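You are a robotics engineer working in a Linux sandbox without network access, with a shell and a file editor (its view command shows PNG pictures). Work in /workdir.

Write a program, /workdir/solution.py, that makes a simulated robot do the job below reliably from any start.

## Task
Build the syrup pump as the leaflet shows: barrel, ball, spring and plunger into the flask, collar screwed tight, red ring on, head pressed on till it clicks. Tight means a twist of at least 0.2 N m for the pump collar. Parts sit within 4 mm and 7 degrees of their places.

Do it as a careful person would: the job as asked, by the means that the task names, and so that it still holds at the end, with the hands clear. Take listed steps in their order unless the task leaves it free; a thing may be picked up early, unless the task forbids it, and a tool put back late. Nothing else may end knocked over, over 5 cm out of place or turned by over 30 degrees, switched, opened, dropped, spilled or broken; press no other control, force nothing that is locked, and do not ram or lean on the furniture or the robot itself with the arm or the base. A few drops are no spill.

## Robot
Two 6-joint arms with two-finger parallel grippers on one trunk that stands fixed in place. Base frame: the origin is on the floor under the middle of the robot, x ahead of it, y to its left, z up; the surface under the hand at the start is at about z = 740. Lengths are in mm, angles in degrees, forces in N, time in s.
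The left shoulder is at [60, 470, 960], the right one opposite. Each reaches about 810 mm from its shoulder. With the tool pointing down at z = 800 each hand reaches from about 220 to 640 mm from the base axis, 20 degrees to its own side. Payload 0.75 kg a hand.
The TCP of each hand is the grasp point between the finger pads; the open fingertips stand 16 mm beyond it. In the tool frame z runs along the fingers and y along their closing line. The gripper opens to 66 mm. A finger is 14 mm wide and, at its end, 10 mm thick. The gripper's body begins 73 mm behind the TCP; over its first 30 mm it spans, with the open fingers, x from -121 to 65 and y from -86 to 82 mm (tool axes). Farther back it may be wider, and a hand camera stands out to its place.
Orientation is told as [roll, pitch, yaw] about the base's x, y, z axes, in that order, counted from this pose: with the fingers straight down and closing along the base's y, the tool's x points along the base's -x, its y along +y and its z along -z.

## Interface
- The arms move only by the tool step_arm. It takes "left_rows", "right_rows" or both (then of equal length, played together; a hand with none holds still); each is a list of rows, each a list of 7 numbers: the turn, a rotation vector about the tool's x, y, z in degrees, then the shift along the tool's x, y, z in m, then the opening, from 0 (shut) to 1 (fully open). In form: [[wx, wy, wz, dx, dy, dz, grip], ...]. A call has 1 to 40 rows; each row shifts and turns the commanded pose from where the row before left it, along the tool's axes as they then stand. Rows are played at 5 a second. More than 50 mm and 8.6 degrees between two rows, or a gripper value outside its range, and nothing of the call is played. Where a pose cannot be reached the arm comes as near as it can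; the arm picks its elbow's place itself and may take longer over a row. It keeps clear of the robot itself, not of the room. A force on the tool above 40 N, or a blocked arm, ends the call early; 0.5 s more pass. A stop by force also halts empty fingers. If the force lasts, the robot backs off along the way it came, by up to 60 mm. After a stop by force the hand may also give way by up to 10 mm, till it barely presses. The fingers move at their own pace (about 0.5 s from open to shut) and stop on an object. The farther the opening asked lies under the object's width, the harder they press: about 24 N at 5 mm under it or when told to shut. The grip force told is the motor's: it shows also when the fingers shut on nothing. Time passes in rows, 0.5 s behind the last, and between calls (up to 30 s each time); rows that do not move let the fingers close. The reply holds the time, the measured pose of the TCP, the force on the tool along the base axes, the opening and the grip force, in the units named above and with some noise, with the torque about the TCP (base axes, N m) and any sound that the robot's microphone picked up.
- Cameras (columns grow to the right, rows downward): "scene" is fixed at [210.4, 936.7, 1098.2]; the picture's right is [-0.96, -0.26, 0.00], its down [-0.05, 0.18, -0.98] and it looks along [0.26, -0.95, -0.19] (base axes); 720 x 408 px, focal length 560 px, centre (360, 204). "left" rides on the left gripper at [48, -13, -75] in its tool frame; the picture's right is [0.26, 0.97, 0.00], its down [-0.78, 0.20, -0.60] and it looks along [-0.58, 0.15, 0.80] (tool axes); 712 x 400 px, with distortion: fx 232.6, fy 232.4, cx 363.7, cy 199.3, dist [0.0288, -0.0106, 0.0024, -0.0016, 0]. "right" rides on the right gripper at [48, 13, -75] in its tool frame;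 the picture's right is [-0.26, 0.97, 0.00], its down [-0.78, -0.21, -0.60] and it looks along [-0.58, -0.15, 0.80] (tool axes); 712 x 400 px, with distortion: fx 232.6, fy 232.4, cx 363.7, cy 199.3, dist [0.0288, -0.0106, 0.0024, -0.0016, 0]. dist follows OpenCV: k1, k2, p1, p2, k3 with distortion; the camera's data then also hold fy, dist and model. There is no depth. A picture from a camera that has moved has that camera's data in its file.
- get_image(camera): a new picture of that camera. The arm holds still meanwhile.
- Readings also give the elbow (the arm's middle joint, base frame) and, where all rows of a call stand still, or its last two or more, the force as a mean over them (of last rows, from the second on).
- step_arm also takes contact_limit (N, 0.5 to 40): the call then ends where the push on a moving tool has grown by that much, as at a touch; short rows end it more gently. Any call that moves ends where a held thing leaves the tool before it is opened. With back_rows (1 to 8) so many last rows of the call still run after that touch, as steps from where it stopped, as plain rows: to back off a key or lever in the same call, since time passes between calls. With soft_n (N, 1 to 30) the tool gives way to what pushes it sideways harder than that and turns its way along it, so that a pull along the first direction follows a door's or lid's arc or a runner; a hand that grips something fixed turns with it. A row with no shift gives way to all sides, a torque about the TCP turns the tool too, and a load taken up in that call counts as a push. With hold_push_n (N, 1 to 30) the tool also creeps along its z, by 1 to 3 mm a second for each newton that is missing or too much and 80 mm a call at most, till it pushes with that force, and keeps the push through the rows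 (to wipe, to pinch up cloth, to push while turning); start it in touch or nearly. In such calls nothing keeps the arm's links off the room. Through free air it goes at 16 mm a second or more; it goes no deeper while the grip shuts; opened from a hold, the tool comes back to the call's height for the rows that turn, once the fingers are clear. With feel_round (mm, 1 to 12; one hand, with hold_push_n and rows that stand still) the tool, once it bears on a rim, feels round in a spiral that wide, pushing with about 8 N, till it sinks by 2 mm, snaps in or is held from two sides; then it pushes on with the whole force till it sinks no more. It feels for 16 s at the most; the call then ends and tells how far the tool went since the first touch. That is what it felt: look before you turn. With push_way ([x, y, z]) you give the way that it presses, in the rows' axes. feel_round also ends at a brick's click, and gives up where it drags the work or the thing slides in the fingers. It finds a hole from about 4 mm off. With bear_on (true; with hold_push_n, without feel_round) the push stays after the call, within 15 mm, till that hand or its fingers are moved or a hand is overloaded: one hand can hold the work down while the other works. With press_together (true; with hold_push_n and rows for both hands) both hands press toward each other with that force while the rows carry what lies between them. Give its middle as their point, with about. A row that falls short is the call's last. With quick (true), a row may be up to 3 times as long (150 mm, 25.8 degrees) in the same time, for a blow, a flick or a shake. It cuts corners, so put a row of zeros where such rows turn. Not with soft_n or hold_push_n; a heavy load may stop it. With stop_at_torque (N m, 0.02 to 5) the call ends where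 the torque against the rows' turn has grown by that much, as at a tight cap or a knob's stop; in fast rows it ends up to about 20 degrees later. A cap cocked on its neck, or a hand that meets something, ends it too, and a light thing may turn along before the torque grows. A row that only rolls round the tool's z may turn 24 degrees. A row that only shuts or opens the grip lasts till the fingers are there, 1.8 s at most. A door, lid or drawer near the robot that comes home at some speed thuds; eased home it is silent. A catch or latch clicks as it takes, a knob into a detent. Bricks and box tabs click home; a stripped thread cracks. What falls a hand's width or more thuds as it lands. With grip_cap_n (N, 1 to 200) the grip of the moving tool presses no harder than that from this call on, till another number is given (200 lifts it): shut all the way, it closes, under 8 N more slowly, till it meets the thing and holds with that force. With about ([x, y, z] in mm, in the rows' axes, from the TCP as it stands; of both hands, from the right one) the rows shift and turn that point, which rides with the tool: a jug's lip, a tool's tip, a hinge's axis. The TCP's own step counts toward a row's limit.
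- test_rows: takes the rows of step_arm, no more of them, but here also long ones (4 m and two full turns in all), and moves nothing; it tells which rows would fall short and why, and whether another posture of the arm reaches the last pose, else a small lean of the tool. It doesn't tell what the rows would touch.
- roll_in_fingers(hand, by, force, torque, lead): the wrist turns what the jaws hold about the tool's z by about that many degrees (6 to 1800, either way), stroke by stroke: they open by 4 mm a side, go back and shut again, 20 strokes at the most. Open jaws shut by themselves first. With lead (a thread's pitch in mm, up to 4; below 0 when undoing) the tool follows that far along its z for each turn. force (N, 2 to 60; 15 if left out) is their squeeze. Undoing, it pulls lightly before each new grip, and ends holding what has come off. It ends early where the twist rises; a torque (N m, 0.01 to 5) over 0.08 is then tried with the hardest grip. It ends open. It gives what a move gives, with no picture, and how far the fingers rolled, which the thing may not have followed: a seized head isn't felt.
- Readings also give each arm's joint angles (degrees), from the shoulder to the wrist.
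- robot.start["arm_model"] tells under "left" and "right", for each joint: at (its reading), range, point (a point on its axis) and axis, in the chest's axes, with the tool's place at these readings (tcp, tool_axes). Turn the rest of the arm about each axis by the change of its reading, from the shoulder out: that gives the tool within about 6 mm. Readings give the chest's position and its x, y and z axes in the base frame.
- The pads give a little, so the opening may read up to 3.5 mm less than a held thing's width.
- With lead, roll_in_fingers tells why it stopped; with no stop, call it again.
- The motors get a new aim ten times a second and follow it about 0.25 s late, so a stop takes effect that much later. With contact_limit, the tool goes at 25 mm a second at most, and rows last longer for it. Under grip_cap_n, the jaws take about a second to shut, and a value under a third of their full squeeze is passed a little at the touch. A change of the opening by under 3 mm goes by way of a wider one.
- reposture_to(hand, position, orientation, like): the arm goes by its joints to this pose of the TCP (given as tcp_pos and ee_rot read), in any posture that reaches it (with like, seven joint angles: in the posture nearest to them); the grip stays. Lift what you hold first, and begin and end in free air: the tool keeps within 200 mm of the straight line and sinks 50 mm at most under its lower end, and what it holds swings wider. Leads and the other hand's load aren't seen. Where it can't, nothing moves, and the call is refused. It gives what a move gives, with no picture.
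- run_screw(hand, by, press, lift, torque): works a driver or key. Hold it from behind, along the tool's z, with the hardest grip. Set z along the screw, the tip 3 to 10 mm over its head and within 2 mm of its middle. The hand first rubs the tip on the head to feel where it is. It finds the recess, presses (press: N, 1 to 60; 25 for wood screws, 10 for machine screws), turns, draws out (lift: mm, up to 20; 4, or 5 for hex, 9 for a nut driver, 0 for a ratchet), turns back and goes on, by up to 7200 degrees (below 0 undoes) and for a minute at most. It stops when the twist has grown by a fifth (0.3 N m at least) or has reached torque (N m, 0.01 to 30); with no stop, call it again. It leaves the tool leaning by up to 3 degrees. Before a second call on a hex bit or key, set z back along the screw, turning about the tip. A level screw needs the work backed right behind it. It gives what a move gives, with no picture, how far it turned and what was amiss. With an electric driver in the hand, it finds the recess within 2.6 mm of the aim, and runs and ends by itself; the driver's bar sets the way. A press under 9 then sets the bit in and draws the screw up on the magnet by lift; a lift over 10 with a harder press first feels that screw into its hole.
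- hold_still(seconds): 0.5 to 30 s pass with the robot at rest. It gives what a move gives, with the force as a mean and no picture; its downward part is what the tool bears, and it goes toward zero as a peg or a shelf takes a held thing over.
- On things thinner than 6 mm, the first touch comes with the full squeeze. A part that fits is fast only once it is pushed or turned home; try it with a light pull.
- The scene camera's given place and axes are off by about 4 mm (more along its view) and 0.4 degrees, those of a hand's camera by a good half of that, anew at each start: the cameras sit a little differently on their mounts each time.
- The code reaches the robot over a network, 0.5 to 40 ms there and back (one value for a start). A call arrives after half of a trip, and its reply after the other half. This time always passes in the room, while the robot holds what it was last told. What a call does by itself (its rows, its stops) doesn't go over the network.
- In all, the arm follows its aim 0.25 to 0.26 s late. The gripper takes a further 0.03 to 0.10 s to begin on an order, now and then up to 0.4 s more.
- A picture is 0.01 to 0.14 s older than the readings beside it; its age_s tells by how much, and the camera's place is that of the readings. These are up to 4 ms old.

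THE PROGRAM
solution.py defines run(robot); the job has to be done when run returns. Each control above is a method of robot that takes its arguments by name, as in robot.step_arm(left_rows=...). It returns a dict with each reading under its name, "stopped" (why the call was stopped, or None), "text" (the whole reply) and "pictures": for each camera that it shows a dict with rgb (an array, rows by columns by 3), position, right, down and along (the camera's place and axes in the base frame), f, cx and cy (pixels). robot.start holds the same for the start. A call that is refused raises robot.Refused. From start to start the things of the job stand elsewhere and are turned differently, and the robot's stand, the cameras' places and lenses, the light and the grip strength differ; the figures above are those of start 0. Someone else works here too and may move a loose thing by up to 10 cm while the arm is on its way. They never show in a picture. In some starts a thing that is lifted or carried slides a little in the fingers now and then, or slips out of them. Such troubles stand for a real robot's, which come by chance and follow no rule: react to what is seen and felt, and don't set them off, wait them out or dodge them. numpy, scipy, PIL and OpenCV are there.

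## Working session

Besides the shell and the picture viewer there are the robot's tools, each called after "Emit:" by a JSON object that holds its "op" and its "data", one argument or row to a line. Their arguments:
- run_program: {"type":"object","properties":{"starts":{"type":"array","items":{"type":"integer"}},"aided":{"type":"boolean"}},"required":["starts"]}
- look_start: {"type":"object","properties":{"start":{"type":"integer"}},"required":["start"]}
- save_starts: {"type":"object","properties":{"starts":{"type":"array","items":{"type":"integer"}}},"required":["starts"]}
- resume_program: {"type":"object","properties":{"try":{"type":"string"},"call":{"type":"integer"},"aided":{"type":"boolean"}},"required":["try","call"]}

Start 0 reads:
time: 0.0
left_tcp_pos: [309.8, 172.4, 1072.6]
left_ee_rot: [0.9, 0.6, -0.1]
left_ft_force: [-0.6, 0.4, -0.3]
left_torque: [0.0, 0.01, -0.01]
left_grip_width: 66.0
left_gripper_force: 0.0
left_joint angles: [50.0, 6.5, 0.0, 79.4, -0.1, 95.2, 49.9]
left_elbow: [120.6, 397.7, 1250.9]
right_tcp_pos: [335.9, -105.3, 1001.4]
right_ee_rot: [-1.0, 0.7, 0.3]
right_ft_force: [0.7, 0.5, -0.7]
right_torque: [0.0, 0.0, -0.02]
right_grip_width: 66.0
right_gripper_force: 0.0
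right_joint angles: [52.9, 20.8, 0.0, 72.7, 0.0, 87.8, 52.5]
right_elbow: [157.9, -339.7, 1218.1]
chest position: [-0.0, 0.0, 959.9]
chest axes: [[1.0, 0.0, 0.0], [0.0, 1.0, 0.0], [0.0, 0.0, 1.0]]
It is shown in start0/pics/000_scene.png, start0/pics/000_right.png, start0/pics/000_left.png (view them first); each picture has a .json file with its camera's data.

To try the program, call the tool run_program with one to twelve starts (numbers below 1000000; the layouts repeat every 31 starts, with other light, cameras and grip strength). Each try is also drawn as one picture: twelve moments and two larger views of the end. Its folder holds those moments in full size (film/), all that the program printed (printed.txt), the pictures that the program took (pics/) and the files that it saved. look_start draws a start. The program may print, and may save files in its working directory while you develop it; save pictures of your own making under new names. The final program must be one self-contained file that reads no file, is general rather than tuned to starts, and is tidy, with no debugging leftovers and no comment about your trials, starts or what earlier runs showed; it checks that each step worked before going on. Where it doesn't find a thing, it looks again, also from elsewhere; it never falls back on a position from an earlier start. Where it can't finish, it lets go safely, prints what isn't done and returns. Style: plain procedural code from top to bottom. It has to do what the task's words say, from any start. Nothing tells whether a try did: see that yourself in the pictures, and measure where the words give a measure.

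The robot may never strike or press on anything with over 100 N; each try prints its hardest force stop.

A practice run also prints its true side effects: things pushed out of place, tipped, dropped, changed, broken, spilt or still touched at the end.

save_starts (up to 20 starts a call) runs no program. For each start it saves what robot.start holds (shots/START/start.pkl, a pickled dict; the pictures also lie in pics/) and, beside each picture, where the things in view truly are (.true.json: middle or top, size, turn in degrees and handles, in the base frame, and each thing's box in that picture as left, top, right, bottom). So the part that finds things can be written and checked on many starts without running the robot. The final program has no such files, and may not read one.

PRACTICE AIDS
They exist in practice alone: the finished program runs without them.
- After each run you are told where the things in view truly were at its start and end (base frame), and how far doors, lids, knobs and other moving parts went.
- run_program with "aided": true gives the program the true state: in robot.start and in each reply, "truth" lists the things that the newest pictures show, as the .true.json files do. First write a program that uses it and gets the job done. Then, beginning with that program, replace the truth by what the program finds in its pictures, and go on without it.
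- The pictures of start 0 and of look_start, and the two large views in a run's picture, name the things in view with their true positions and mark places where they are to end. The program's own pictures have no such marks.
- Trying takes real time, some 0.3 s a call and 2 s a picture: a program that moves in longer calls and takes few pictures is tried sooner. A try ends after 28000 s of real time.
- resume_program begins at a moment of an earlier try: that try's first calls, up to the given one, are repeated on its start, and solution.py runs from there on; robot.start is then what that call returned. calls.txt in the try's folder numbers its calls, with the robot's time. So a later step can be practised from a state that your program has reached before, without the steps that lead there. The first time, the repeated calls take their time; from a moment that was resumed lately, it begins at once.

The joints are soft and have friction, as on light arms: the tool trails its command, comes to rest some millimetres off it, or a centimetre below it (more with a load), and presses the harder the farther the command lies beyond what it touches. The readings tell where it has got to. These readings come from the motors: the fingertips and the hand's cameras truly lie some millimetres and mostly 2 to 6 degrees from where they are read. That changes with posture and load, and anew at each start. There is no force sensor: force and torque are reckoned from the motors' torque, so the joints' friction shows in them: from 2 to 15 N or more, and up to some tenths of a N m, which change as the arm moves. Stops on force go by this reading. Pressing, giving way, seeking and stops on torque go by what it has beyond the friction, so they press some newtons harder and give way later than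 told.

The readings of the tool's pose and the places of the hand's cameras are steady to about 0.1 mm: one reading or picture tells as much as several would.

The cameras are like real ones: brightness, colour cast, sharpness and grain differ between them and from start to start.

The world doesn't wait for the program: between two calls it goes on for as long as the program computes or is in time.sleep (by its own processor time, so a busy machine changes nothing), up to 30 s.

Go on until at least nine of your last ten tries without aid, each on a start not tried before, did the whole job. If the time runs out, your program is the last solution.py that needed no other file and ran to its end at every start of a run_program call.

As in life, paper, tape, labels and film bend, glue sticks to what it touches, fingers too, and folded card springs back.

```bash
cd /workdir && ls -laR . | head -50 && cat start0/pics/*.json && nproc && free -g && python3 -c "import cv2, scipy, numpy; print(cv2.__version__, scipy.__version__, numpy.__version__)"
```

```text
.:
total 16
drwxr-xr-x  4 agent agent 4096 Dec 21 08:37 .
drwxr-xr-x 22 root  root  4096 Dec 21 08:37 ..
drwxr-xr-x  2 agent agent 4096 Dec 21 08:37 pics
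drwxr-xr-x  3 agent agent 4096 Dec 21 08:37 start0

./pics:
total 8
drwxr-xr-x 2 agent agent 4096 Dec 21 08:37 .
drwxr-xr-x 4 agent agent 4096 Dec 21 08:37 ..

./start0:
total 12
drwxr-xr-x 3 agent agent 4096 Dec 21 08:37 .
drwxr-xr-x 4 agent agent 4096 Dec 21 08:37 ..
drwxr-xr-x 2 agent agent 4096 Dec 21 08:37 pics

./start0/pics:
total 1008
drwxr-xr-x 2 agent agent   4096 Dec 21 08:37 .
drwxr-xr-x 3 agent agent   4096 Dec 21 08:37 ..
-rw-r--r-- 1 agent agent    275 Jan  1  1970 000_left.json
-rw-r--r-- 1 agent agent 323002 Jan  1  1970 000_left.png
-rw-r--r-- 1 agent agent    277 Jan  1  1970 000_right.json
-rw-r--r-- 1 agent agent 323742 Jan  1  1970 000_right.png
-rw-r--r-- 1 agent agent    194 Jan  1  1970 000_scene.json
-rw-r--r-- 1 agent agent 358378 Jan  1  1970 000_scene.png
{"position": [262.4, 158.2, 1147.8], "right": [-0.2534, 0.9672, 0.0179], "down": [0.7827, 0.1941, 0.5914], "along": [0.5685, 0.1639, -0.8061], "f": 232.6, "cx": 363.7, "cy": 199.3, "fy": 232.4, "dist": [0.0288, -0.0106, 0.0024, -0.0016, 0], "model": "radial", "age_s": 0.046}{"position": [289.9, -91.8, 1076.8], "right": [0.2507, 0.9678, -0.0197], "down": [0.7842, -0.1911, 0.5904], "along": [0.5676, -0.1635, -0.8069], "f": 232.6, "cx": 363.7, "cy": 199.3, "fy": 232.4, "dist": [0.0288, -0.0106, 0.0024, -0.0016, 0], "model": "radial", "age_s": 0.036}{"position": [210.4, 936.7, 1098.2], "right": [-0.9646, -0.2638, 0.0], "down": [-0.0498, 0.1823, -0.982], "along": [0.259, -0.9472, -0.189], "f": 560.5, "cx": 360.0, "cy": 204.0, "age_s": 0.033}2
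               total        used        free      shared  buff/cache   available
Mem:               3           0           3           0           0           3
Swap:              0           0           0
4.12.0 1.16.1 2.3.5
```

View /workdir/start0/pics/000_scene.png

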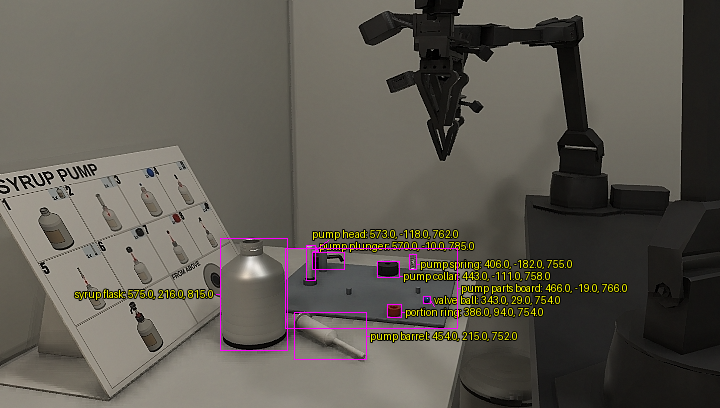

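View /workdir/start0/pics/000_right.png

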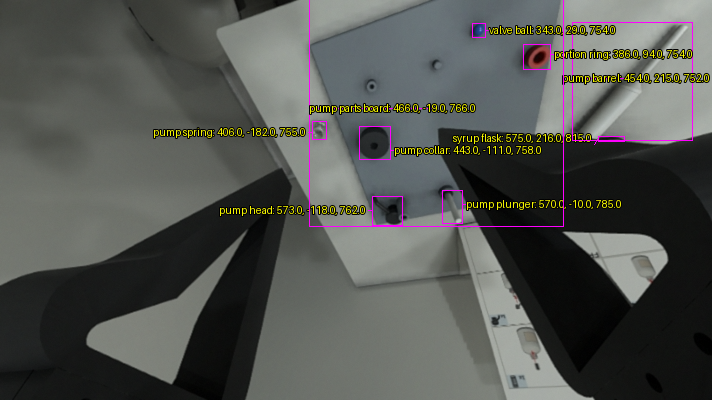

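View /workdir/start0/pics/000_left.png

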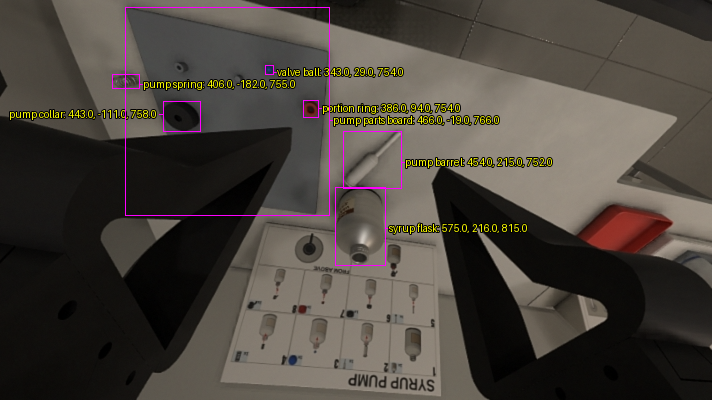

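Emit:
{"op": "save_starts", "data": {
  "starts": [0,1,2,3,4,5,6,7,8,9,10,11,12,13,14,15,16,17,18,19]
}}

```text
shots/0: start.pkl, pics/000_scene.true.json, pics/000_right.true.json, pics/000_left.true.json
shots/1: start.pkl, pics/000_scene.true.json, pics/000_right.true.json, pics/000_left.true.json
shots/2: start.pkl, pics/000_scene.true.json, pics/000_right.true.json, pics/000_left.true.json
shots/3: start.pkl, pics/000_scene.true.json, pics/000_right.true.json, pics/000_left.true.json
shots/4: start.pkl, pics/000_scene.true.json, pics/000_right.true.json, pics/000_left.true.json
shots/5: start.pkl, pics/000_scene.true.json, pics/000_right.true.json, pics/000_left.true.json
shots/6: start.pkl, pics/000_scene.true.json, pics/000_right.true.json, pics/000_left.true.json
shots/7: start.pkl, pics/000_scene.true.json, pics/000_right.true.json, pics/000_left.true.json
shots/8: start.pkl, pics/000_scene.true.json, pics/000_right.true.json, pics/000_left.true.json
shots/9: start.pkl, pics/000_scene.true.json, pics/000_right.true.json, pics/000_left.true.json
shots/10: start.pkl, pics/000_scene.true.json, pics/000_right.true.json, pics/000_left.true.json
shots/11: start.pkl, pics/000_scene.true.json, pics/000_right.true.json, pics/000_left.true.json
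shots/12: start.pkl, pics/000_scene.true.json, pics/000_right.true.json, pics/000_left.true.json
shots/13: start.pkl, pics/000_scene.true.json, pics/000_right.true.json, pics/000_left.true.json
shots/14: start.pkl, pics/000_scene.true.json, pics/000_right.true.json, pics/000_left.true.json
shots/15: start.pkl, pics/000_scene.true.json, pics/000_right.true.json, pics/000_left.true.json
shots/16: start.pkl, pics/000_scene.true.json, pics/000_right.true.json, pics/000_left.true.json
shots/17: start.pkl, pics/000_scene.true.json, pics/000_right.true.json, pics/000_left.true.json
shots/18: start.pkl, pics/000_scene.true.json, pics/000_right.true.json, pics/000_left.true.json
shots/19: start.pkl, pics/000_scene.true.json, pics/000_right.true.json, pics/000_left.true.json
```

Emit:
{"op": "look_start", "data": {
  "start": 1
}}

```text
time: 0.0
left_tcp_pos: [317.7, 156.5, 1042.7]
left_ee_rot: [1.0, 0.8, -0.2]
left_ft_force: [0.6, 0.6, -1.1]
left_torque: [0.0, 0.0, -0.04]
left_grip_width: 65.8
left_gripper_force: 0.0
left_joint angles: [50.6, 9.9, 0.0, 80.6, 0.1, 90.7, 50.3]
left_elbow: [129.7, 386.0, 1246.1]
right_tcp_pos: [277.5, -78.8, 1078.1]
right_ee_rot: [-1.1, 0.5, 0.2]
right_ft_force: [-0.2, 0.0, -0.5]
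right_torque: [-0.01, -0.02, 0.01]
right_grip_width: 66.0
right_gripper_force: 0.2
right_joint angles: [60.9, 19.5, 0.0, 60.0, -0.1, 101.7, 60.7]
right_elbow: [137.6, -334.3, 1221.4]
chest position: [-0.1, -0.1, 960.2]
chest axes: [[1.0, 0.0004, 0.0], [-0.0004, 1.0, 0.0], [0.0, 0.0, 1.0]]
head pan, tilt: [7.2, 56.4]
pictures: runs/002_start1/pics/000_scene.png, runs/002_start1/pics/000_right.png, runs/002_start1/pics/000_left.png
```

Emit:
{"op": "save_starts", "data": {
  "starts": [20,21,22,23,24,25,26,27,28,29,30]
}}

```text
shots/20: start.pkl, pics/000_scene.true.json, pics/000_right.true.json, pics/000_left.true.json
shots/21: start.pkl, pics/000_scene.true.json, pics/000_right.true.json, pics/000_left.true.json
shots/22: start.pkl, pics/000_scene.true.json, pics/000_right.true.json, pics/000_left.true.json
shots/23: start.pkl, pics/000_scene.true.json, pics/000_right.true.json, pics/000_left.true.json
shots/24: start.pkl, pics/000_scene.true.json, pics/000_right.true.json, pics/000_left.true.json
shots/25: start.pkl, pics/000_scene.true.json, pics/000_right.true.json, pics/000_left.true.json
shots/26: start.pkl, pics/000_scene.true.json, pics/000_right.true.json, pics/000_left.true.json
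shots/27: start.pkl, pics/000_scene.true.json, pics/000_right.true.json, pics/000_left.true.json
shots/28: start.pkl, pics/000_scene.true.json, pics/000_right.true.json, pics/000_left.true.json
shots/29: start.pkl, pics/000_scene.true.json, pics/000_right.true.json, pics/000_left.true.json
shots/30: start.pkl, pics/000_scene.true.json, pics/000_right.true.json, pics/000_left.true.json
```

```bash
cd /workdir && ls -R shots/0 runs; cat shots/0/pics/000_scene.true.json; echo; python3 -c "
import pickle
s=pickle.load(open('shots/0/start.pkl','rb'))
for k,v in s.items():
    if k=='pictures':
        for c,p in v.items():
            print(c,{a:(b.shape if a=='rgb' else b) for a,b in p.items()})
    else: print(k,':',v)
"
```

```text
runs:
002_start1

runs/002_start1:
pics

runs/002_start1/pics:
000_left.json
000_left.png
000_right.json
000_right.png
000_scene.json
000_scene.png

shots/0:
pics
start.pkl

shots/0/pics:
000_left.json
000_left.png
000_left.true.json
000_right.json
000_right.png
000_right.true.json
000_scene.json
000_scene.png
000_scene.true.json
{"time_s": 0.0, "things": [{"name": "syrup flask", "centre": [575.0, 216.0, 815.0], "size": [95.0, 95.0, 150.0], "yaw": -19.0, "tilt": 0, "foot_top_z": [740.0, 890.0], "box": [220, 238, 287, 350]}, {"name": "pump barrel", "centre": [454.0, 215.0, 752.0], "size": [32.0, 32.0, 138.0], "yaw": 60.0, "tilt": 86, "foot_top_z": [729.0, 775.0], "box": [294, 312, 366, 359]}, {"name": "valve ball", "centre": [343.0, 29.0, 754.0], "size": [12.0, 12.0, 12.0], "yaw": -52.0, "tilt": 0, "foot_top_z": [748.0, 760.0], "box": [423, 296, 430, 303]}, {"name": "pump spring", "centre": [406.0, -182.0, 755.0], "size": [16.0, 15.0, 30.0], "yaw": -76.0, "tilt": 0, "foot_top_z": [740.0, 770.0], "box": [409, 254, 416, 269]}, {"name": "pump plunger",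 "centre": [570.0, -10.0, 785.0], "size": [17.0, 17.0, 74.0], "yaw": -88.0, "tilt": 0, "foot_top_z": [748.0, 822.0], "box": [306, 245, 315, 280]}, {"name": "portion ring", "centre": [386.0, 94.0, 754.0], "size": [22.0, 22.0, 13.0], "yaw": 46.0, "tilt": 0, "foot_top_z": [748.0, 761.0], "box": [387, 304, 401, 317]}, {"name": "pump collar", "centre": [443.0, -111.0, 758.0], "size": [43.0, 43.0, 20.0], "yaw": -59.0, "tilt": 0, "foot_top_z": [748.0, 768.0], "box": [377, 261, 399, 277]}, {"name": "pump head", "centre": [573.0, -118.0, 762.0], "size": [32.0, 71.0, 29.0], "yaw": -59.0, "tilt": 0, "foot_top_z": [748.0, 777.0], "box": [312, 252, 344, 269]}, {"name": "pump parts board", "centre": [466.0, -19.0, 766.0], "size": [270.0, 320.0, 53.0], "yaw": -88.0, "tilt": 0, "foot_top_z": [740.0, 793.0], "box": [285, 248, 457, 328]}]}
stopped : None
text : time: 0.0
left_tcp_pos: [309.8, 172.4, 1072.6]
left_ee_rot: [0.9, 0.6, -0.1]
left_ft_force: [-0.6, 0.4, -0.3]
left_torque: [0.0, 0.01, -0.01]
left_grip_width: 66.0
left_gripper_force: 0.0
left_joint angles: [50.0, 6.5, 0.0, 79.4, -0.1, 95.2, 49.9]
left_elbow: [120.6, 397.7, 1250.9]
right_tcp_pos: [335.9, -105.3, 1001.4]
right_ee_rot: [-1.0, 0.7, 0.3]
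right_ft_force: [0.7, 0.5, -0.7]
right_torque: [0.0, 0.0, -0.02]
right_grip_width: 66.0
right_gripper_force: 0.0
right_joint angles: [52.9, 20.8, 0.0, 72.7, 0.0, 87.8, 52.5]
right_elbow: [157.9, -339.7, 1218.1]
chest position: [-0.0, 0.0, 959.9]
chest axes: [[1.0, 0.0, 0.0], [0.0, 1.0, 0.0], [0.0, 0.0, 1.0]]
time : 0.0
left_tcp_pos : [309.8, 172.4, 1072.6]
left_ee_rot : [0.9, 0.6, -0.1]
left_ft_force : [-0.6, 0.4, -0.3]
left_torque : [0.0, 0.01, -0.01]
left_grip_width : 66.0
left_gripper_force : 0.0
left_joint angles : [50.0, 6.5, 0.0, 79.4, -0.1, 95.2, 49.9]
left_elbow : [120.6, 397.7, 1250.9]
right_tcp_pos : [335.9, -105.3, 1001.4]
right_ee_rot : [-1.0, 0.7, 0.3]
right_ft_force : [0.7, 0.5, -0.7]
right_torque : [0.0, 0.0, -0.02]
right_grip_width : 66.0
right_gripper_force : 0.0
right_joint angles : [52.9, 20.8, 0.0, 72.7, 0.0, 87.8, 52.5]
right_elbow : [157.9, -339.7, 1218.1]
chest position : [-0.0, 0.0, 959.9]
chest axes : [[1.0, 0.0, 0.0], [0.0, 1.0, 0.0], [0.0, 0.0, 1.0]]
scene {'position': array([ 210.4,  936.7, 1098.2]), 'right': array([-0.9646, -0.2638,  0.    ]), 'down': array([-0.0498,  0.1823, -0.982 ]), 'along': array([ 0.259 , -0.9472, -0.189 ]), 'f': 560.5, 'cx': 360.0, 'cy': 204.0, 'age_s': 0.033, 'rgb': (408, 720, 3)}
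right {'position': array([ 289.9,  -91.8, 1076.8]), 'right': array([ 0.2507,  0.9678, -0.0197]), 'down': array([ 0.7842, -0.1911,  0.5904]), 'along': array([ 0.5676, -0.1635, -0.8069]), 'f': 232.6, 'cx': 363.7, 'cy': 199.3, 'fy': 232.4, 'dist': array([ 0.0288, -0.0106,  0.0024, -0.0016,  0.    ]), 'model': 'radial', 'age_s': 0.036, 'rgb': (400, 712, 3)}
left {'position': array([ 262.4,  158.2, 1147.8]), 'right': array([-0.2534,  0.9672,  0.0179]), 'down': array([0.7827, 0.1941, 0.5914]), 'along': array([ 0.5685,  0.1639, -0.8061]), 'f': 232.6, 'cx': 363.7, 'cy': 199.3, 'fy': 232.4, 'dist': array([ 0.0288, -0.0106,  0.0024, -0.0016,  0.    ]), 'model': 'radial', 'age_s': 0.046, 'rgb': (400, 712, 3)}
arm_model : {'left': {'at': [50.04, 6.54, 0.0, 79.44, -0.07, 95.18, 49.86], 'range': [[-175.0, 175.0], [-104.0, 70.0], [0.0, 0.0], [2.0, 178.0], [-175.0, 175.0], [-105.0, 126.0], [-175.0, 175.0]], 'point': [[60.0, 470.0, -48.0], [60.0, 470.0, 0.0], [60.0, 470.0, 0.0], [119.9, 398.5, 291.3], [248.1, 245.6, 305.3], [312.1, 169.1, 312.3], [310.9, 170.8, 207.6]], 'axis': [[0.0, 0.0, -1.0], [0.7665, 0.6422, 0.0], [0.0, 0.0, 0.0], [0.7665, 0.6422, 0.0], [-0.6407, 0.7646, -0.0702], [0.7664, 0.6423, 0.0012], [0.012, -0.0163, 0.9998]], 'slides': [False, False, False, False, False, False, False], 'tcp': [309.8, 172.3, 112.6], 'tool_axes': [[-0.9999, 0.0022, 0.0113], [0.0024, 0.9999, 0.0162], [-0.0112, 0.0163, -0.9998]]}, 'right': {'at': [52.88, 20.79, 0.0, 72.68, 0.05, 87.76, 52.5], 'range': [[-175.0, 175.0], [-104.0, 70.0], [0.0, 0.0], [2.0, 178.0], [-175.0, 175.0], [-105.0, 126.0], [-175.0, 175.0]], 'point': [[60.0, -470.0, -48.1], [60.0, -470.0, 0.0], [60.0, -470.0, 0.0], [157.9, -340.7, 259.3], [278.4, -181.5, 247.2], [338.6, -102.0, 241.2], [337.2, -103.7, 136.4]], 'axis': [[0.0, 0.0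, 1.0], [-0.7973, 0.6036, 0.0], [0.0, 0.0, 0.0], [-0.7973, 0.6036, 0.0], [0.6024, 0.7959, -0.0606], [-0.7973, 0.6036, 0.0008], [-0.0136, -0.0167, -0.9998]], 'slides': [False, False, False, False, False, False, False], 'tcp': [336.0, -105.3, 41.5], 'tool_axes': [[-0.9999, -0.0055, 0.0129], [-0.0058, 0.9998, -0.0166], [-0.0128, -0.0167, -0.9998]]}}
```

View /workdir/runs/002_start1/pics/000_scene.png

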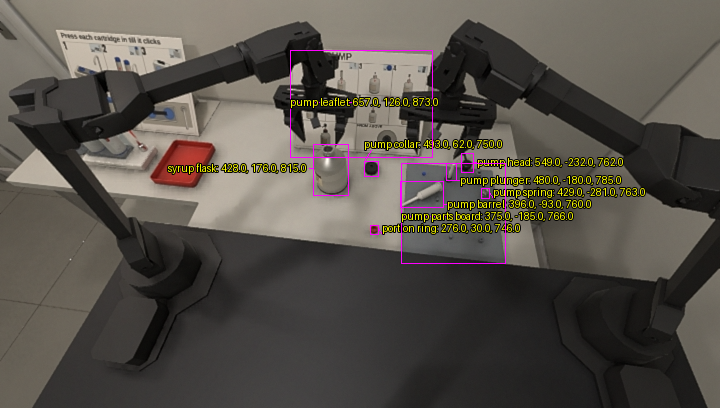

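```bash
cd /workdir && mkdir -p tmp && cat > sheet.py <<'E'
import pickle, numpy as np, cv2, json
for cam in ['scene','left','right']:
  for part,(a,b) in enumerate([(0,8),(8,16),(16,24),(24,31)]):
    ims=[]
    for i in range(a,b):
        s=pickle.load(open(f'shots/{i}/start.pkl','rb'))
        im=s['pictures'][cam]['rgb'].copy()
        c=np.zeros((408,720,3),np.uint8); h,w=im.shape[:2]
        c[:min(h,408),:min(w,720)]=im[:408,:720]
        cv2.putText(c,str(i),(5,25),0,0.9,(255,255,0),2)
        ims.append(c)
    while len(ims)<8: ims.append(np.zeros((408,720,3),np.uint8))
    sh=np.vstack([np.hstack(ims[k:k+2]) for k in range(0,8,2)])
    cv2.imwrite(f'tmp/sheet_{cam}_{part}.png',sh[...,::-1])
for i in range(31):
    s=pickle.load(open(f'shots/{i}/start.pkl','rb'))
    p=s['pictures']
    print(i,[ (c,p[c]['rgb'].shape[:2],round(p[c]['f'])) for c in p], p['scene']['position'], p['scene']['along'], s['left_tcp_pos'], s['right_tcp_pos'], s['arm_model']['left']['point'][1], s['chest position'])
E
python3 sheet.py
python3 - <<'E'
import json
for i in range(31):
    d={}
    for c in ['scene','left','right']:
        for t in json.load(open(f'/workdir/shots/{i}/pics/000_{c}.true.json'))['things']:
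            d[t['name']]=t
    print(i,' | '.join(f"{n.split()[-1]} {int(t['centre'][0])},{int(t['centre'][1])},{int(t['centre'][2])} y{int(t['yaw'])}"+(f" T{t['tilt']}" if t['tilt'] else '') for n,t in sorted(d.items())))
E
```

```text
0 [('scene', (408, 720), 560), ('right', (400, 712), 233), ('left', (400, 712), 233)] [ 210.4  936.7 1098.2] [ 0.259  -0.9472 -0.189 ] [309.8, 172.4, 1072.6] [335.9, -105.3, 1001.4] [60.0, 470.0, 0.0] [-0.0, 0.0, 959.9]
1 [('scene', (408, 720), 304), ('right', (400, 712), 233), ('left', (400, 712), 233)] [-136.2    8.9 1492.9] [ 0.5497  0.0692 -0.8325] [317.7, 156.5, 1042.7] [277.5, -78.8, 1078.1] [60.0, 470.0, 0.0] [-0.1, -0.1, 960.2]
2 [('scene', (408, 720), 536), ('right', (400, 712), 233), ('left', (400, 712), 233)] [-266.  -279.9 1517.5] [ 0.6043  0.4417 -0.6631] [362.0, 208.9, 1041.8] [342.5, -80.7, 1001.1] [60.0, 470.0, 0.0] [-0.1, 0.0, 960.0]
3 [('scene', (408, 720), 560), ('right', (400, 712), 233), ('left', (400, 712), 233)] [  98.7  269.1 2093.7] [ 0.2704 -0.1122 -0.9562] [293.6, 198.4, 1106.5] [344.6, -69.3, 1000.7] [60.0, 470.0, 0.0] [-0.0, 0.0, 960.0]
4 [('scene', (408, 720), 560), ('right', (400, 712), 233), ('left', (400, 712), 233)] [  72.4   69.1 1734.1] [ 0.3178 -0.113  -0.9414] [341.5, 90.4, 1001.2] [336.5, -249.0, 1084.2] [60.0, 470.0, 0.0] [0.1, 0.1, 959.9]
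5 [('scene', (408, 720), 468), ('right', (400, 712), 233), ('left', (400, 712), 233)] [ 172.  -145.3 1808.1] [ 0.227   0.1773 -0.9576] [275.3, 87.6, 1064.2] [320.9, -146.0, 1059.6] [60.0, 470.0, 0.0] [-0.0, 0.0, 960.1]
6 [('scene', (408, 720), 498), ('right', (400, 712), 233), ('left', (400, 712), 233)] [  50.6  -22.1 1756.6] [ 0.3568  0.0639 -0.932 ] [273.1, 97.6, 1081.4] [312.5, -165.3, 1053.9] [60.0, 470.0, 0.0] [-0.0, 0.0, 960.1]
7 [('scene', (408, 720), 560), ('right', (400, 712), 233), ('left', (400, 712), 233)] [-141.1  211.9 2068.4] [ 0.3959 -0.0754 -0.9152] [297.9, 193.0, 1129.4] [342.2, -83.2, 1000.5] [60.0, 470.0, 0.0] [0.0, -0.2, 960.1]
8 [('scene', (408, 720), 560), ('right', (400, 712), 233), ('left', (400, 712), 233)] [ 185.5  181.7 1804.2] [ 0.1858 -0.1159 -0.9757] [298.0, 191.5, 1083.6] [336.4, -104.0, 1001.3] [60.0, 470.0, 0.0] [-0.0, 0.1, 960.3]
9 [('scene', (408, 720), 496), ('right', (400, 712), 233), ('left', (400, 712), 233)] [ 220.8   60.9 1809.3] [ 0.1466 -0.147  -0.9782] [282.1, 66.8, 1068.6] [314.8, -161.4, 1068.4] [60.0, 470.0, 0.0] [0.0, 0.0, 960.0]
10 [('scene', (408, 720), 560), ('right', (400, 712), 233), ('left', (400, 712), 233)] [ 182.1  921.3 1076.9] [ 0.2717 -0.9417 -0.1985] [352.3, 226.5, 1062.9] [273.6, -93.8, 1080.7] [60.0, 470.0, 0.0] [-0.0, 0.0, 960.0]
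11 [('scene', (408, 720), 496), ('right', (400, 712), 233), ('left', (400, 712), 233)] [ 148.8   50.2 1830.7] [ 0.1692 -0.0041 -0.9856] [337.5, 105.2, 1001.3] [365.1, -202.4, 1002.2] [60.0, 470.0, 0.0] [-0.1, 0.1, 960.0]
12 [('scene', (408, 720), 560), ('right', (400, 712), 233), ('left', (400, 712), 233)] [ 104.8  735.8 1433.7] [ 0.434  -0.6474 -0.6265] [309.5, 171.4, 1090.1] [329.3, -126.2, 1022.4] [60.0, 470.0, 0.0] [0.0, 0.0, 960.0]
13 [('scene', (408, 720), 560), ('right', (400, 712), 233), ('left', (400, 712), 233)] [ 161.7  786.8 1367.1] [ 0.3451 -0.7729 -0.5324] [335.3, 112.0, 1001.6] [311.9, -166.4, 1103.7] [60.0, 470.0, 0.0] [-0.1, -0.1, 960.0]
14 [('scene', (408, 720), 535), ('right', (400, 712), 233), ('left', (400, 712), 233)] [ 131.9  182.3 1845.2] [ 0.2411 -0.133  -0.9613] [389.8, 352.6, 1025.7] [349.5, -34.0, 999.6] [60.0, 470.0, 0.0] [-0.0, 0.0, 960.0]
15 [('scene', (408, 720), 560), ('right', (400, 712), 233), ('left', (400, 712), 233)] [  58.   854.  1180.7] [ 0.4529 -0.8436 -0.2886] [311.1, 169.2, 1050.3] [338.6, -97.5, 1001.5] [60.0, 470.0, 0.0] [-0.1, -0.1, 960.1]
16 [('scene', (408, 720), 560), ('right', (400, 712), 233), ('left', (400, 712), 233)] [ 175.7  759.  1222.6] [ 0.2266 -0.9054 -0.3591] [329.7, 129.9, 1038.5] [320.9, -147.5, 1002.0] [60.0, 470.0, 0.0] [0.1, 0.1, 960.0]
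17 [('scene', (408, 720), 502), ('right', (400, 712), 233), ('left', (400, 712), 233)] [ 138.9 -256.6 1781.7] [ 0.2433  0.3698 -0.8967] [340.3, 345.5, 1025.4] [350.9, -12.4, 999.9] [60.0, 470.0, 0.0] [-0.0, 0.2, 960.1]
18 [('scene', (408, 720), 560), ('right', (400, 712), 233), ('left', (400, 712), 233)] [ 188.4  637.9 1467.7] [ 0.3522 -0.6602 -0.6634] [328.2, 129.9, 1001.7] [324.8, -138.0, 1027.5] [60.0, 470.0, 0.0] [0.1, -0.0, 960.0]
19 [('scene', (408, 720), 560), ('right', (400, 712), 233), ('left', (400, 712), 233)] [ -13.8  -56.9 1748.7] [ 0.3541 -0.0063 -0.9352] [344.0, 80.4, 1000.7] [378.0, -176.2, 1001.8] [60.0, 470.0, 0.0] [-0.3, -0.1, 960.0]
20 [('scene', (408, 720), 258), ('right', (400, 712), 233), ('left', (400, 712), 233)] [-143.9    5.5 1484.7] [ 0.4482  0.0391 -0.8931] [340.9, 95.7, 1043.6] [260.8, -127.0, 1078.9] [60.0, 470.0, 0.0] [0.0, -0.1, 960.1]
21 [('scene', (408, 720), 452), ('right', (400, 712), 233), ('left', (400, 712), 233)] [  84.    88.8 1793.8] [ 0.3599 -0.1074 -0.9268] [346.4, 69.6, 1001.1] [339.6, -243.6, 1060.6] [60.0, 470.0, 0.0] [0.0, -0.1, 960.0]
22 [('scene', (408, 720), 560), ('right', (400, 712), 233), ('left', (400, 712), 233)] [ 151.9  743.2 1219.5] [ 0.3412 -0.8635 -0.3713] [329.8, 127.2, 1002.2] [360.4, -211.4, 1038.1] [60.0, 470.0, 0.0] [-0.0, 0.1, 960.0]
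23 [('scene', (408, 720), 560), ('right', (400, 712), 233), ('left', (400, 712), 233)] [ 232.6  759.7 1406.8] [ 0.2083 -0.7829 -0.5862] [325.5, 138.6, 1002.0] [364.6, -202.6, 1042.7] [60.0, 470.0, 0.0] [-0.0, 0.1, 960.0]
24 [('scene', (408, 720), 560), ('right', (400, 712), 233), ('left', (400, 712), 233)] [  80.5  924.9 1238.5] [ 0.3392 -0.8557 -0.3907] [303.3, 184.0, 1078.8] [339.5, -96.0, 1033.1] [60.0, 470.0, 0.0] [0.0, -0.1, 960.0]
25 [('scene', (408, 720), 560), ('right', (400, 712), 233), ('left', (400, 712), 233)] [ 140.5  173.  1770.7] [ 0.3031 -0.0842 -0.9492] [358.7, 213.9, 1002.4] [345.4, -67.1, 1000.5] [60.0, 470.0, 0.0] [-0.0, 0.1, 960.0]
26 [('scene', (408, 720), 556), ('right', (400, 712), 233), ('left', (400, 712), 233)] [-201.4 -540.2 1411.9] [ 0.5728  0.6232 -0.5324] [325.0, 139.0, 1002.2] [328.7, -127.0, 1054.1] [60.0, 470.0, 0.0] [0.1, -0.0, 960.0]
27 [('scene', (408, 720), 560), ('right', (400, 712), 233), ('left', (400, 712), 233)] [  16.4 -203.7 2070.3] [ 0.2559  0.2052 -0.9447] [328.0, 131.7, 1022.6] [329.6, -125.2, 1002.0] [60.0, 470.0, 0.0] [-0.0, -0.0, 960.0]
28 [('scene', (408, 720), 560), ('right', (400, 712), 233), ('left', (400, 712), 233)] [-224.5 -552.3 1283.2] [ 0.6137  0.6756 -0.4086] [369.5, 194.9, 1001.8] [336.8, -103.4, 1001.6] [60.0, 470.0, 0.0] [-0.1, -0.1, 959.9]
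29 [('scene', (408, 720), 400), ('right', (400, 712), 233), ('left', (400, 712), 233)] [ 251.9  276.2 1775.1] [ 0.2171 -0.1754 -0.9603] [323.2, 144.3, 1002.3] [338.9, -94.9, 1000.8] [60.0, 470.0, 0.0] [-0.0, 0.1, 960.0]
30 [('scene', (408, 720), 560), ('right', (400, 712), 233), ('left', (400, 712), 233)] [ 300.7   70.2 1786.9] [ 0.1966  0.0058 -0.9805] [316.5, 158.1, 1054.6] [323.5, -141.5, 1002.2] [60.0, 470.0, 0.0] [0.1, 0.1, 960.0]
0 ring 386,94,754 y46 | barrel 454,215,752 y60 T86 | collar 443,-111,758 y-59 | head 573,-118,762 y-59 | board 466,-19,766 y-88 | plunger 570,-10,785 y-88 | spring 406,-182,755 y-76 | flask 575,216,815 y-19 | ball 343,29,754 y-52
1 ring 276,30,746 y60 | barrel 396,-93,760 y36 T86 | collar 493,62,750 y-86 | head 549,-232,762 y96 | leaflet 657,126,873 y-88 | board 375,-185,766 y-90 | plunger 480,-180,785 y-90 | spring 429,-281,763 y-130 | flask 428,176,815 y-158 | ball 488,-104,754 y58
2 ring 261,175,746 y98 | barrel 413,-77,760 y-123 T86 | collar 521,-152,758 y-108 | head 327,144,754 y-34 | leaflet 585,363,873 y-96 | board 378,-58,766 y-95 | plunger 483,-61,785 y-95 | spring 446,2,763 y-44 | flask 313,289,815 y31 | ball 287,-178,754 y-26
3 ring 537,25,754 y-116 | barrel 622,76,755 y31 T81 | collar 436,20,758 y137 | head 612,1,762 y69 | board 478,-82,766 y-91 | plunger 583,-78,785 y-91 | spring 306,-138,755 y123 | flask 416,280,815 y-86 | ball 560,-233,746 y158
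4 ring 303,-38,754 y-131 | barrel 319,-206,760 y60 T86 | collar 405,-287,754 y-53 T13 | head 366,-121,762 y124 | leaflet 647,115,873 y-90 | board 375,-135,766 y-90 | plunger 480,-130,785 y-90 | spring 275,-289,747 y0 T90 | flask 401,123,815 y-89
5 ring 480,194,746 y78 | barrel 461,7,760 y21 T86 | collar 471,-170,758 y141 | head 566,-251,754 y-54 | board 425,-85,766 y-90 | plunger 530,-80,785 y-90 | spring 380,-258,755 y99 | flask 381,149,815 y-102 | ball 301,-45,754 y72
6 ring 339,64,752 y64 T38 | barrel 404,-56,760 y-152 T86 | collar 364,-136,758 y11 | head 582,-218,762 y71 | board 431,-78,766 y-91 | plunger 536,-74,785 y-91 | spring 515,-116,763 y-85 | flask 528,140,815 y-31 | ball 362,-36,754 y-19
7 ring 367,173,746 y98 | barrel 509,-79,760 y136 T86 | collar 566,62,758 y-27 | head 399,45,762 y119 | board 423,-32,766 y-90 | plunger 528,-26,785 y-90 | spring 247,-96,747 y-92 T90 | flask 466,240,815 y113 | ball 294,-81,754 y51
8 ring 431,96,754 y-7 | barrel 487,-133,760 y-99 T86 | collar 362,-208,750 y-60 | head 553,74,762 y90 | board 425,-35,766 y-90 | plunger 530,-30,785 y-90 | spring 354,-83,763 y-168 | flask 431,259,815 y-9 | ball 384,-48,754 y76
9 ring 409,28,746 y157 | barrel 551,-226,760 y71 T86 | collar 526,-102,758 y-80 | head 708,-239,754 y109 | board 475,-185,766 y-90 | plunger 580,-180,785 y-90 | spring 409,-238,763 y-94 | flask 417,118,815 y75 | ball 303,-323,746 y121
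10 ring 497,270,746 y-132 | barrel 430,-15,760 y78 T86 | collar 374,-185,756 y-56 T18 | head 537,83,762 y37 | leaflet 710,230,873 y-90 | board 429,-40,766 y-87 | plunger 533,-30,785 y-87 | spring 247,-148,747 y96 T90 | flask 373,272,815 y-18 | ball 366,-56,754 y39
11 ring 397,120,746 y60 | barrel 481,36,754 y-178 T88 | collar 444,-32,758 y25 | head 630,-178,754 y154 | leaflet 706,174,873 y-89 | board 425,-135,766 y-90 | plunger 530,-130,785 y-90 | spring 338,-72,763 y108 | flask 506,152,815 y-11
12 ring 352,285,746 y-25 | barrel 339,-79,760 y80 T86 | collar 449,-183,755 y90 T15 | head 371,20,762 y59 | board 408,-36,766 y-90 | plunger 513,-31,785 y-90 | spring 322,-134,763 y176 | flask 495,290,815 y-40 | ball 450,-65,754 y-36
13 ring 436,138,746 y-73 | barrel 508,83,752 y-135 T86 | collar 325,-171,758 y26 | head 551,-228,754 y113 | leaflet 660,180,873 y-90 | board 375,-85,766 y-90 | plunger 480,-80,785 y-90 | spring 459,-25,763 y-12 | flask 351,191,815 y98 | ball 381,-123,754 y-63
14 ring 384,63,754 y-105 | barrel 644,-171,752 y-13 T86 | collar 518,173,750 y-16 | head 520,-200,754 y27 | leaflet 703,245,873 y-91 | board 425,-35,766 y-90 | plunger 530,-30,785 y-90 | spring 319,-186,747 y-180 T90 | flask 421,276,815 y-176 | ball 294,-133,754 y21
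15 ring 477,172,746 y-158 | barrel 535,44,760 y-137 T86 | collar 482,-137,758 y-16 | head 619,-51,754 y-108 | board 425,-35,766 y-90 | plunger 530,-30,785 y-90 | spring 349,-133,763 y-109 | flask 382,230,815 y87 | ball 396,53,754 y51
16 ring 301,-68,754 y51 | barrel 560,-286,752 y150 T86 | collar 311,-180,758 y-34 | leaflet 668,75,873 y-90 | board 375,-185,766 y-90 | plunger 480,-180,785 y-90 | spring 414,-177,763 y38 | flask 403,143,815 y-151 | ball 359,-107,754 y-61
17 ring 362,175,746 y-132 | barrel 442,-216,752 y-104 T86 | collar 553,252,750 y-155 | head 467,-37,762 y-36 | leaflet 719,221,873 y-90 | board 425,-35,766 y-90 | plunger 530,-30,785 y-90 | spring 323,-192,747 y-11 T90 | flask 434,287,815 y-47 | ball 282,-33,754 y-117
18 ring 454,168,746 y-2 | barrel 481,24,760 y-5 T86 | collar 472,-99,758 y-99 | head 472,-281,754 y107 T180 | leaflet 698,167,873 y-90 | board 425,-85,766 y-90 | plunger 530,-80,785 y-90 | spring 373,-131,763 y-50 | flask 466,270,815 y148 | ball 524,-197,754 y-38
19 ring 307,91,746 y-116 | barrel 477,-53,760 y70 T90 | collar 307,-6,750 y99 | head 367,-259,762 y94 | leaflet 661,54,873 y-91 | board 375,-185,766 y-90 | plunger 480,-180,785 y-90 | spring 305,-353,755 y39 | flask 404,99,815 y3 | ball 370,-193,754 y81
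20 ring 455,92,746 y-49 | barrel 477,-185,760 y16 T86 | collar 623,-123,750 y83 | head 515,-52,762 y-121 | leaflet 699,135,873 y-90 | board 425,-135,766 y-90 | plunger 530,-130,785 y-90 | spring 302,-264,763 y122 | flask 357,158,815 y-34 | ball 458,-308,746 y66
21 ring 371,-43,746 y165 | barrel 342,-365,760 y-52 T91 | collar 667,-314,750 y-145 | head 453,-2,754 y-75 | leaflet 690,141,873 y-91 | board 411,-245,766 y-91 | plunger 516,-243,785 y-91 | spring 377,-297,763 y-51 | flask 375,120,815 y96 | ball 314,-201,754 y140
22 ring 360,-6,754 y-157 | barrel 544,-181,760 y-101 T86 | collar 461,-308,750 y6 | head 677,-151,754 y1 | leaflet 703,140,873 y-93 | board 411,-126,766 y-93 | plunger 517,-126,785 y-93 | spring 552,-94,763 y148 | flask 393,208,815 y156 | ball 484,-261,754 y21
23 ring 509,148,746 y-75 | barrel 626,-60,752 y45 T86 | collar 540,30,758 y133 | head 542,-205,762 y-30 | leaflet 710,180,873 y-90 | board 416,-105,766 y-88 | plunger 521,-97,785 y-88 | spring 506,-61,763 y85 | flask 381,134,815 y107 | ball 301,-205,754 y-46
24 ring 427,182,746 y119 | barrel 563,-45,754 y64 T88 | collar 509,-139,758 y-104 | head 389,-40,762 y95 | leaflet 604,326,873 y-90 | board 375,-35,766 y-90 | plunger 480,-30,785 y-90 | spring 523,40,763 y142 | flask 350,299,815 y158 | ball 307,-143,754 y6
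25 ring 455,89,754 y-170 | barrel 575,-140,760 y22 T90 | collar 498,-136,758 y-51 | head 549,128,751 y125 T74 | leaflet 763,201,873 y-89 | board 473,-38,766 y-87 | plunger 578,-28,785 y-87 | spring 423,-44,763 y96 | flask 555,287,815 y-52 | ball 381,4,754 y118
26 ring 317,-22,754 y74 | barrel 453,-82,760 y131 T86 | collar 418,53,750 y169 | head 392,-231,762 y102 | leaflet 654,197,873 y-92 | board 375,-135,766 y-90 | plunger 480,-130,785 y-90 | spring 319,-176,763 y148 | flask 407,158,815 y-160 | ball 258,-161,754 y-25
27 ring 431,104,746 y106 | barrel 538,106,752 y-24 T86 | collar 590,-143,758 y40 | head 349,101,754 y-53 | leaflet 720,123,873 y-90 | board 434,-158,766 y-89 | plunger 539,-151,785 y-89 | spring 256,-269,747 y88 T90 | flask 367,241,815 y119 | ball 401,-269,754 y-44
28 ring 360,35,746 y-18 | barrel 383,-204,760 y144 T86 | collar 485,115,750 y116 | head 402,-40,762 y28 | leaflet 663,197,873 y-92 | board 375,-135,766 y-90 | plunger 480,-130,785 y-90 | spring 486,-175,763 y-39 | flask 347,151,815 y-157 | ball 335,-107,754 y-100
29 ring 444,27,754 y81 | barrel 570,25,760 y-70 T86 | collar 566,-193,758 y137 | head 441,124,754 y-102 | board 482,-93,766 y-89 | plunger 587,-87,785 y-89 | spring 303,-151,755 y-145 | flask 407,275,815 y-26 | ball 622,-158,754 y-101
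30 ring 592,223,746 y-125 | barrel 485,114,752 y108 T86 | collar 514,-9,758 y108 | head 491,-266,754 y86 | board 525,-85,766 y-90 | plunger 630,-80,785 y-90 | spring 465,-185,763 y-40 | flask 513,213,815 y180 | ball 495,-84,754 y9
```

View /workdir/tmp/sheet_scene_0.png

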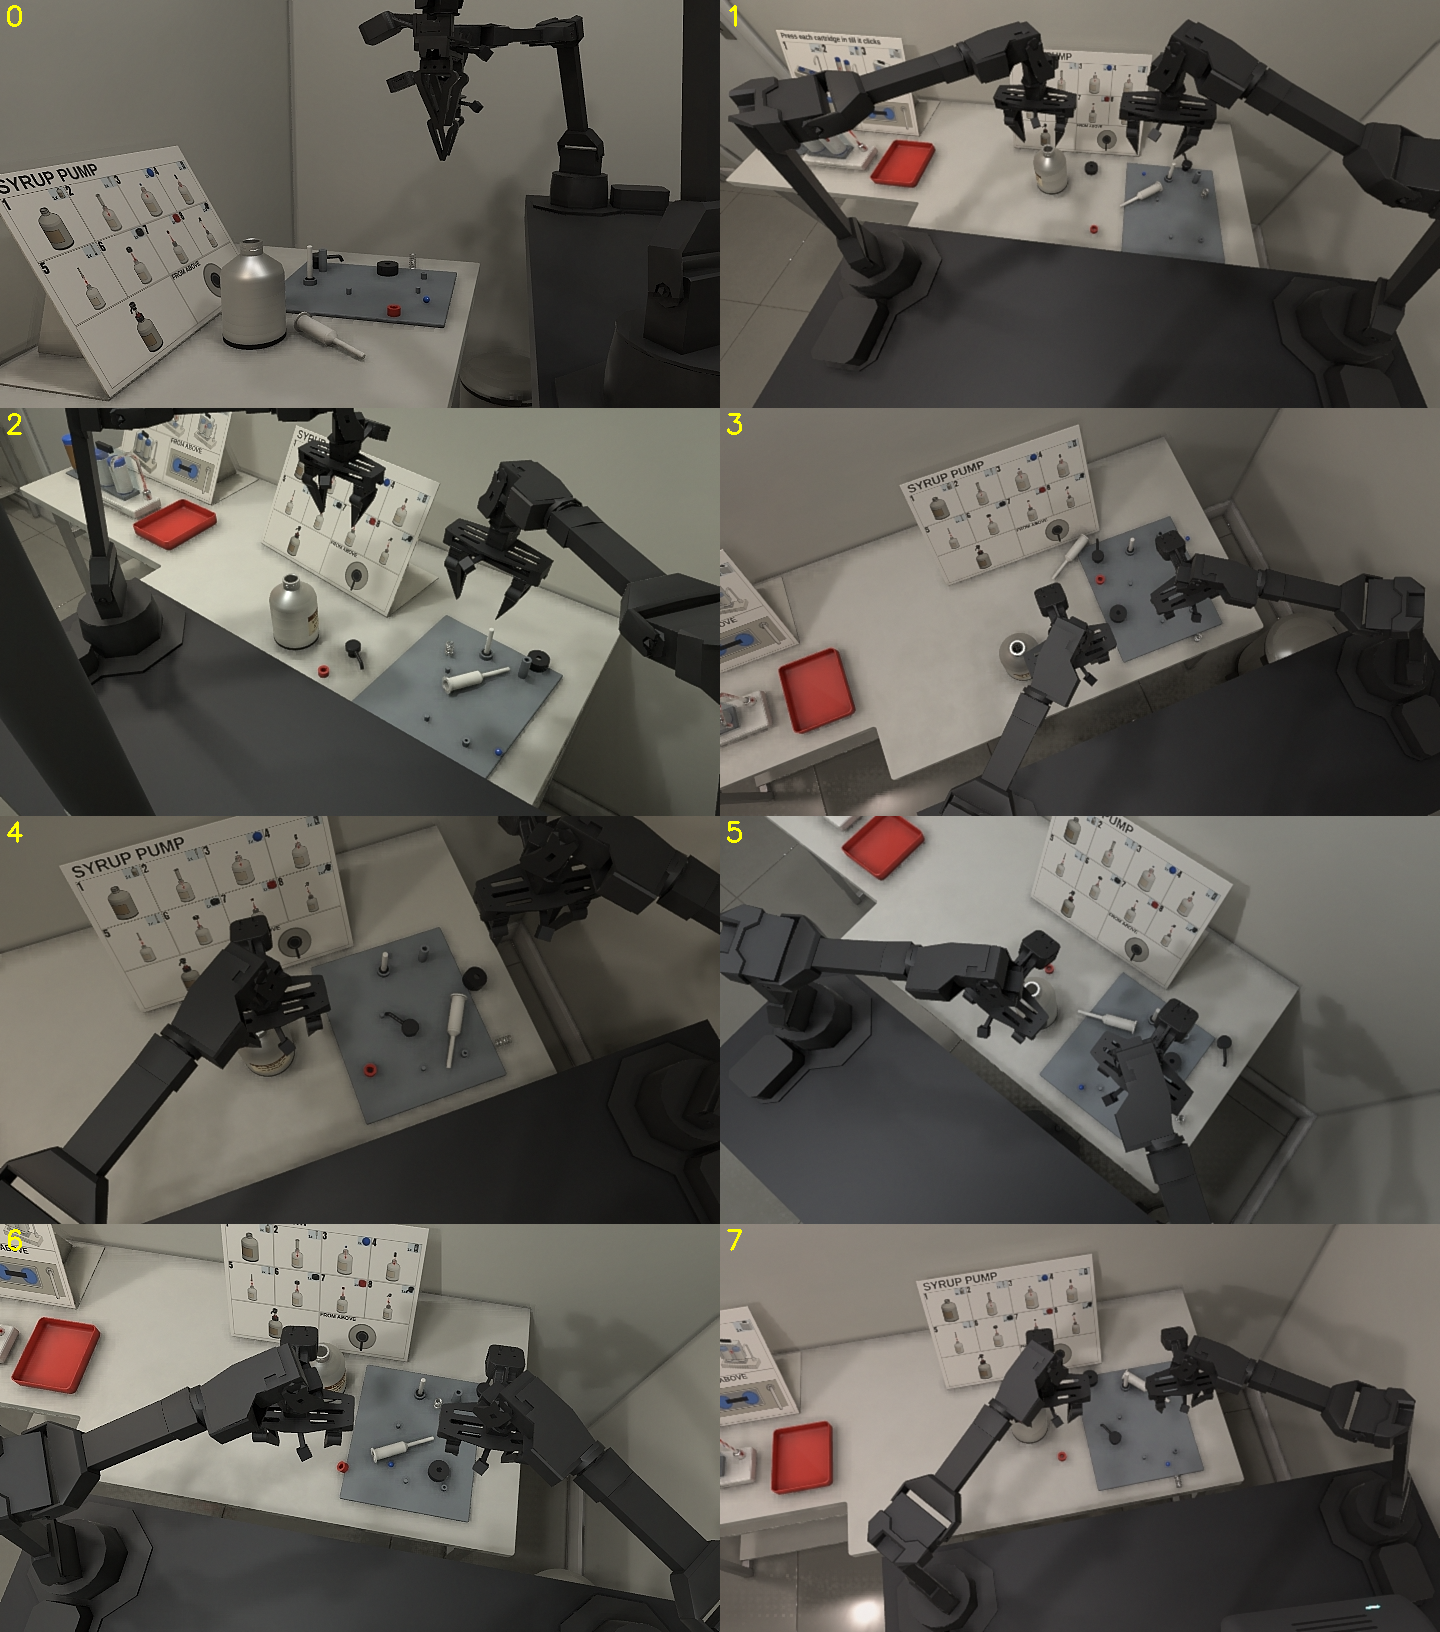

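```bash
cd /workdir && python3 - <<'E'
import pickle, numpy as np, cv2
s=pickle.load(open('shots/0/start.pkl','rb'))
a=cv2.resize(s['pictures']['scene']['rgb'][130:408,0:480],None,fx=3,fy=3,interpolation=cv2.INTER_CUBIC)
cv2.imwrite('tmp/a.png',a[...,::-1])
E
```

```text
(no output)
```

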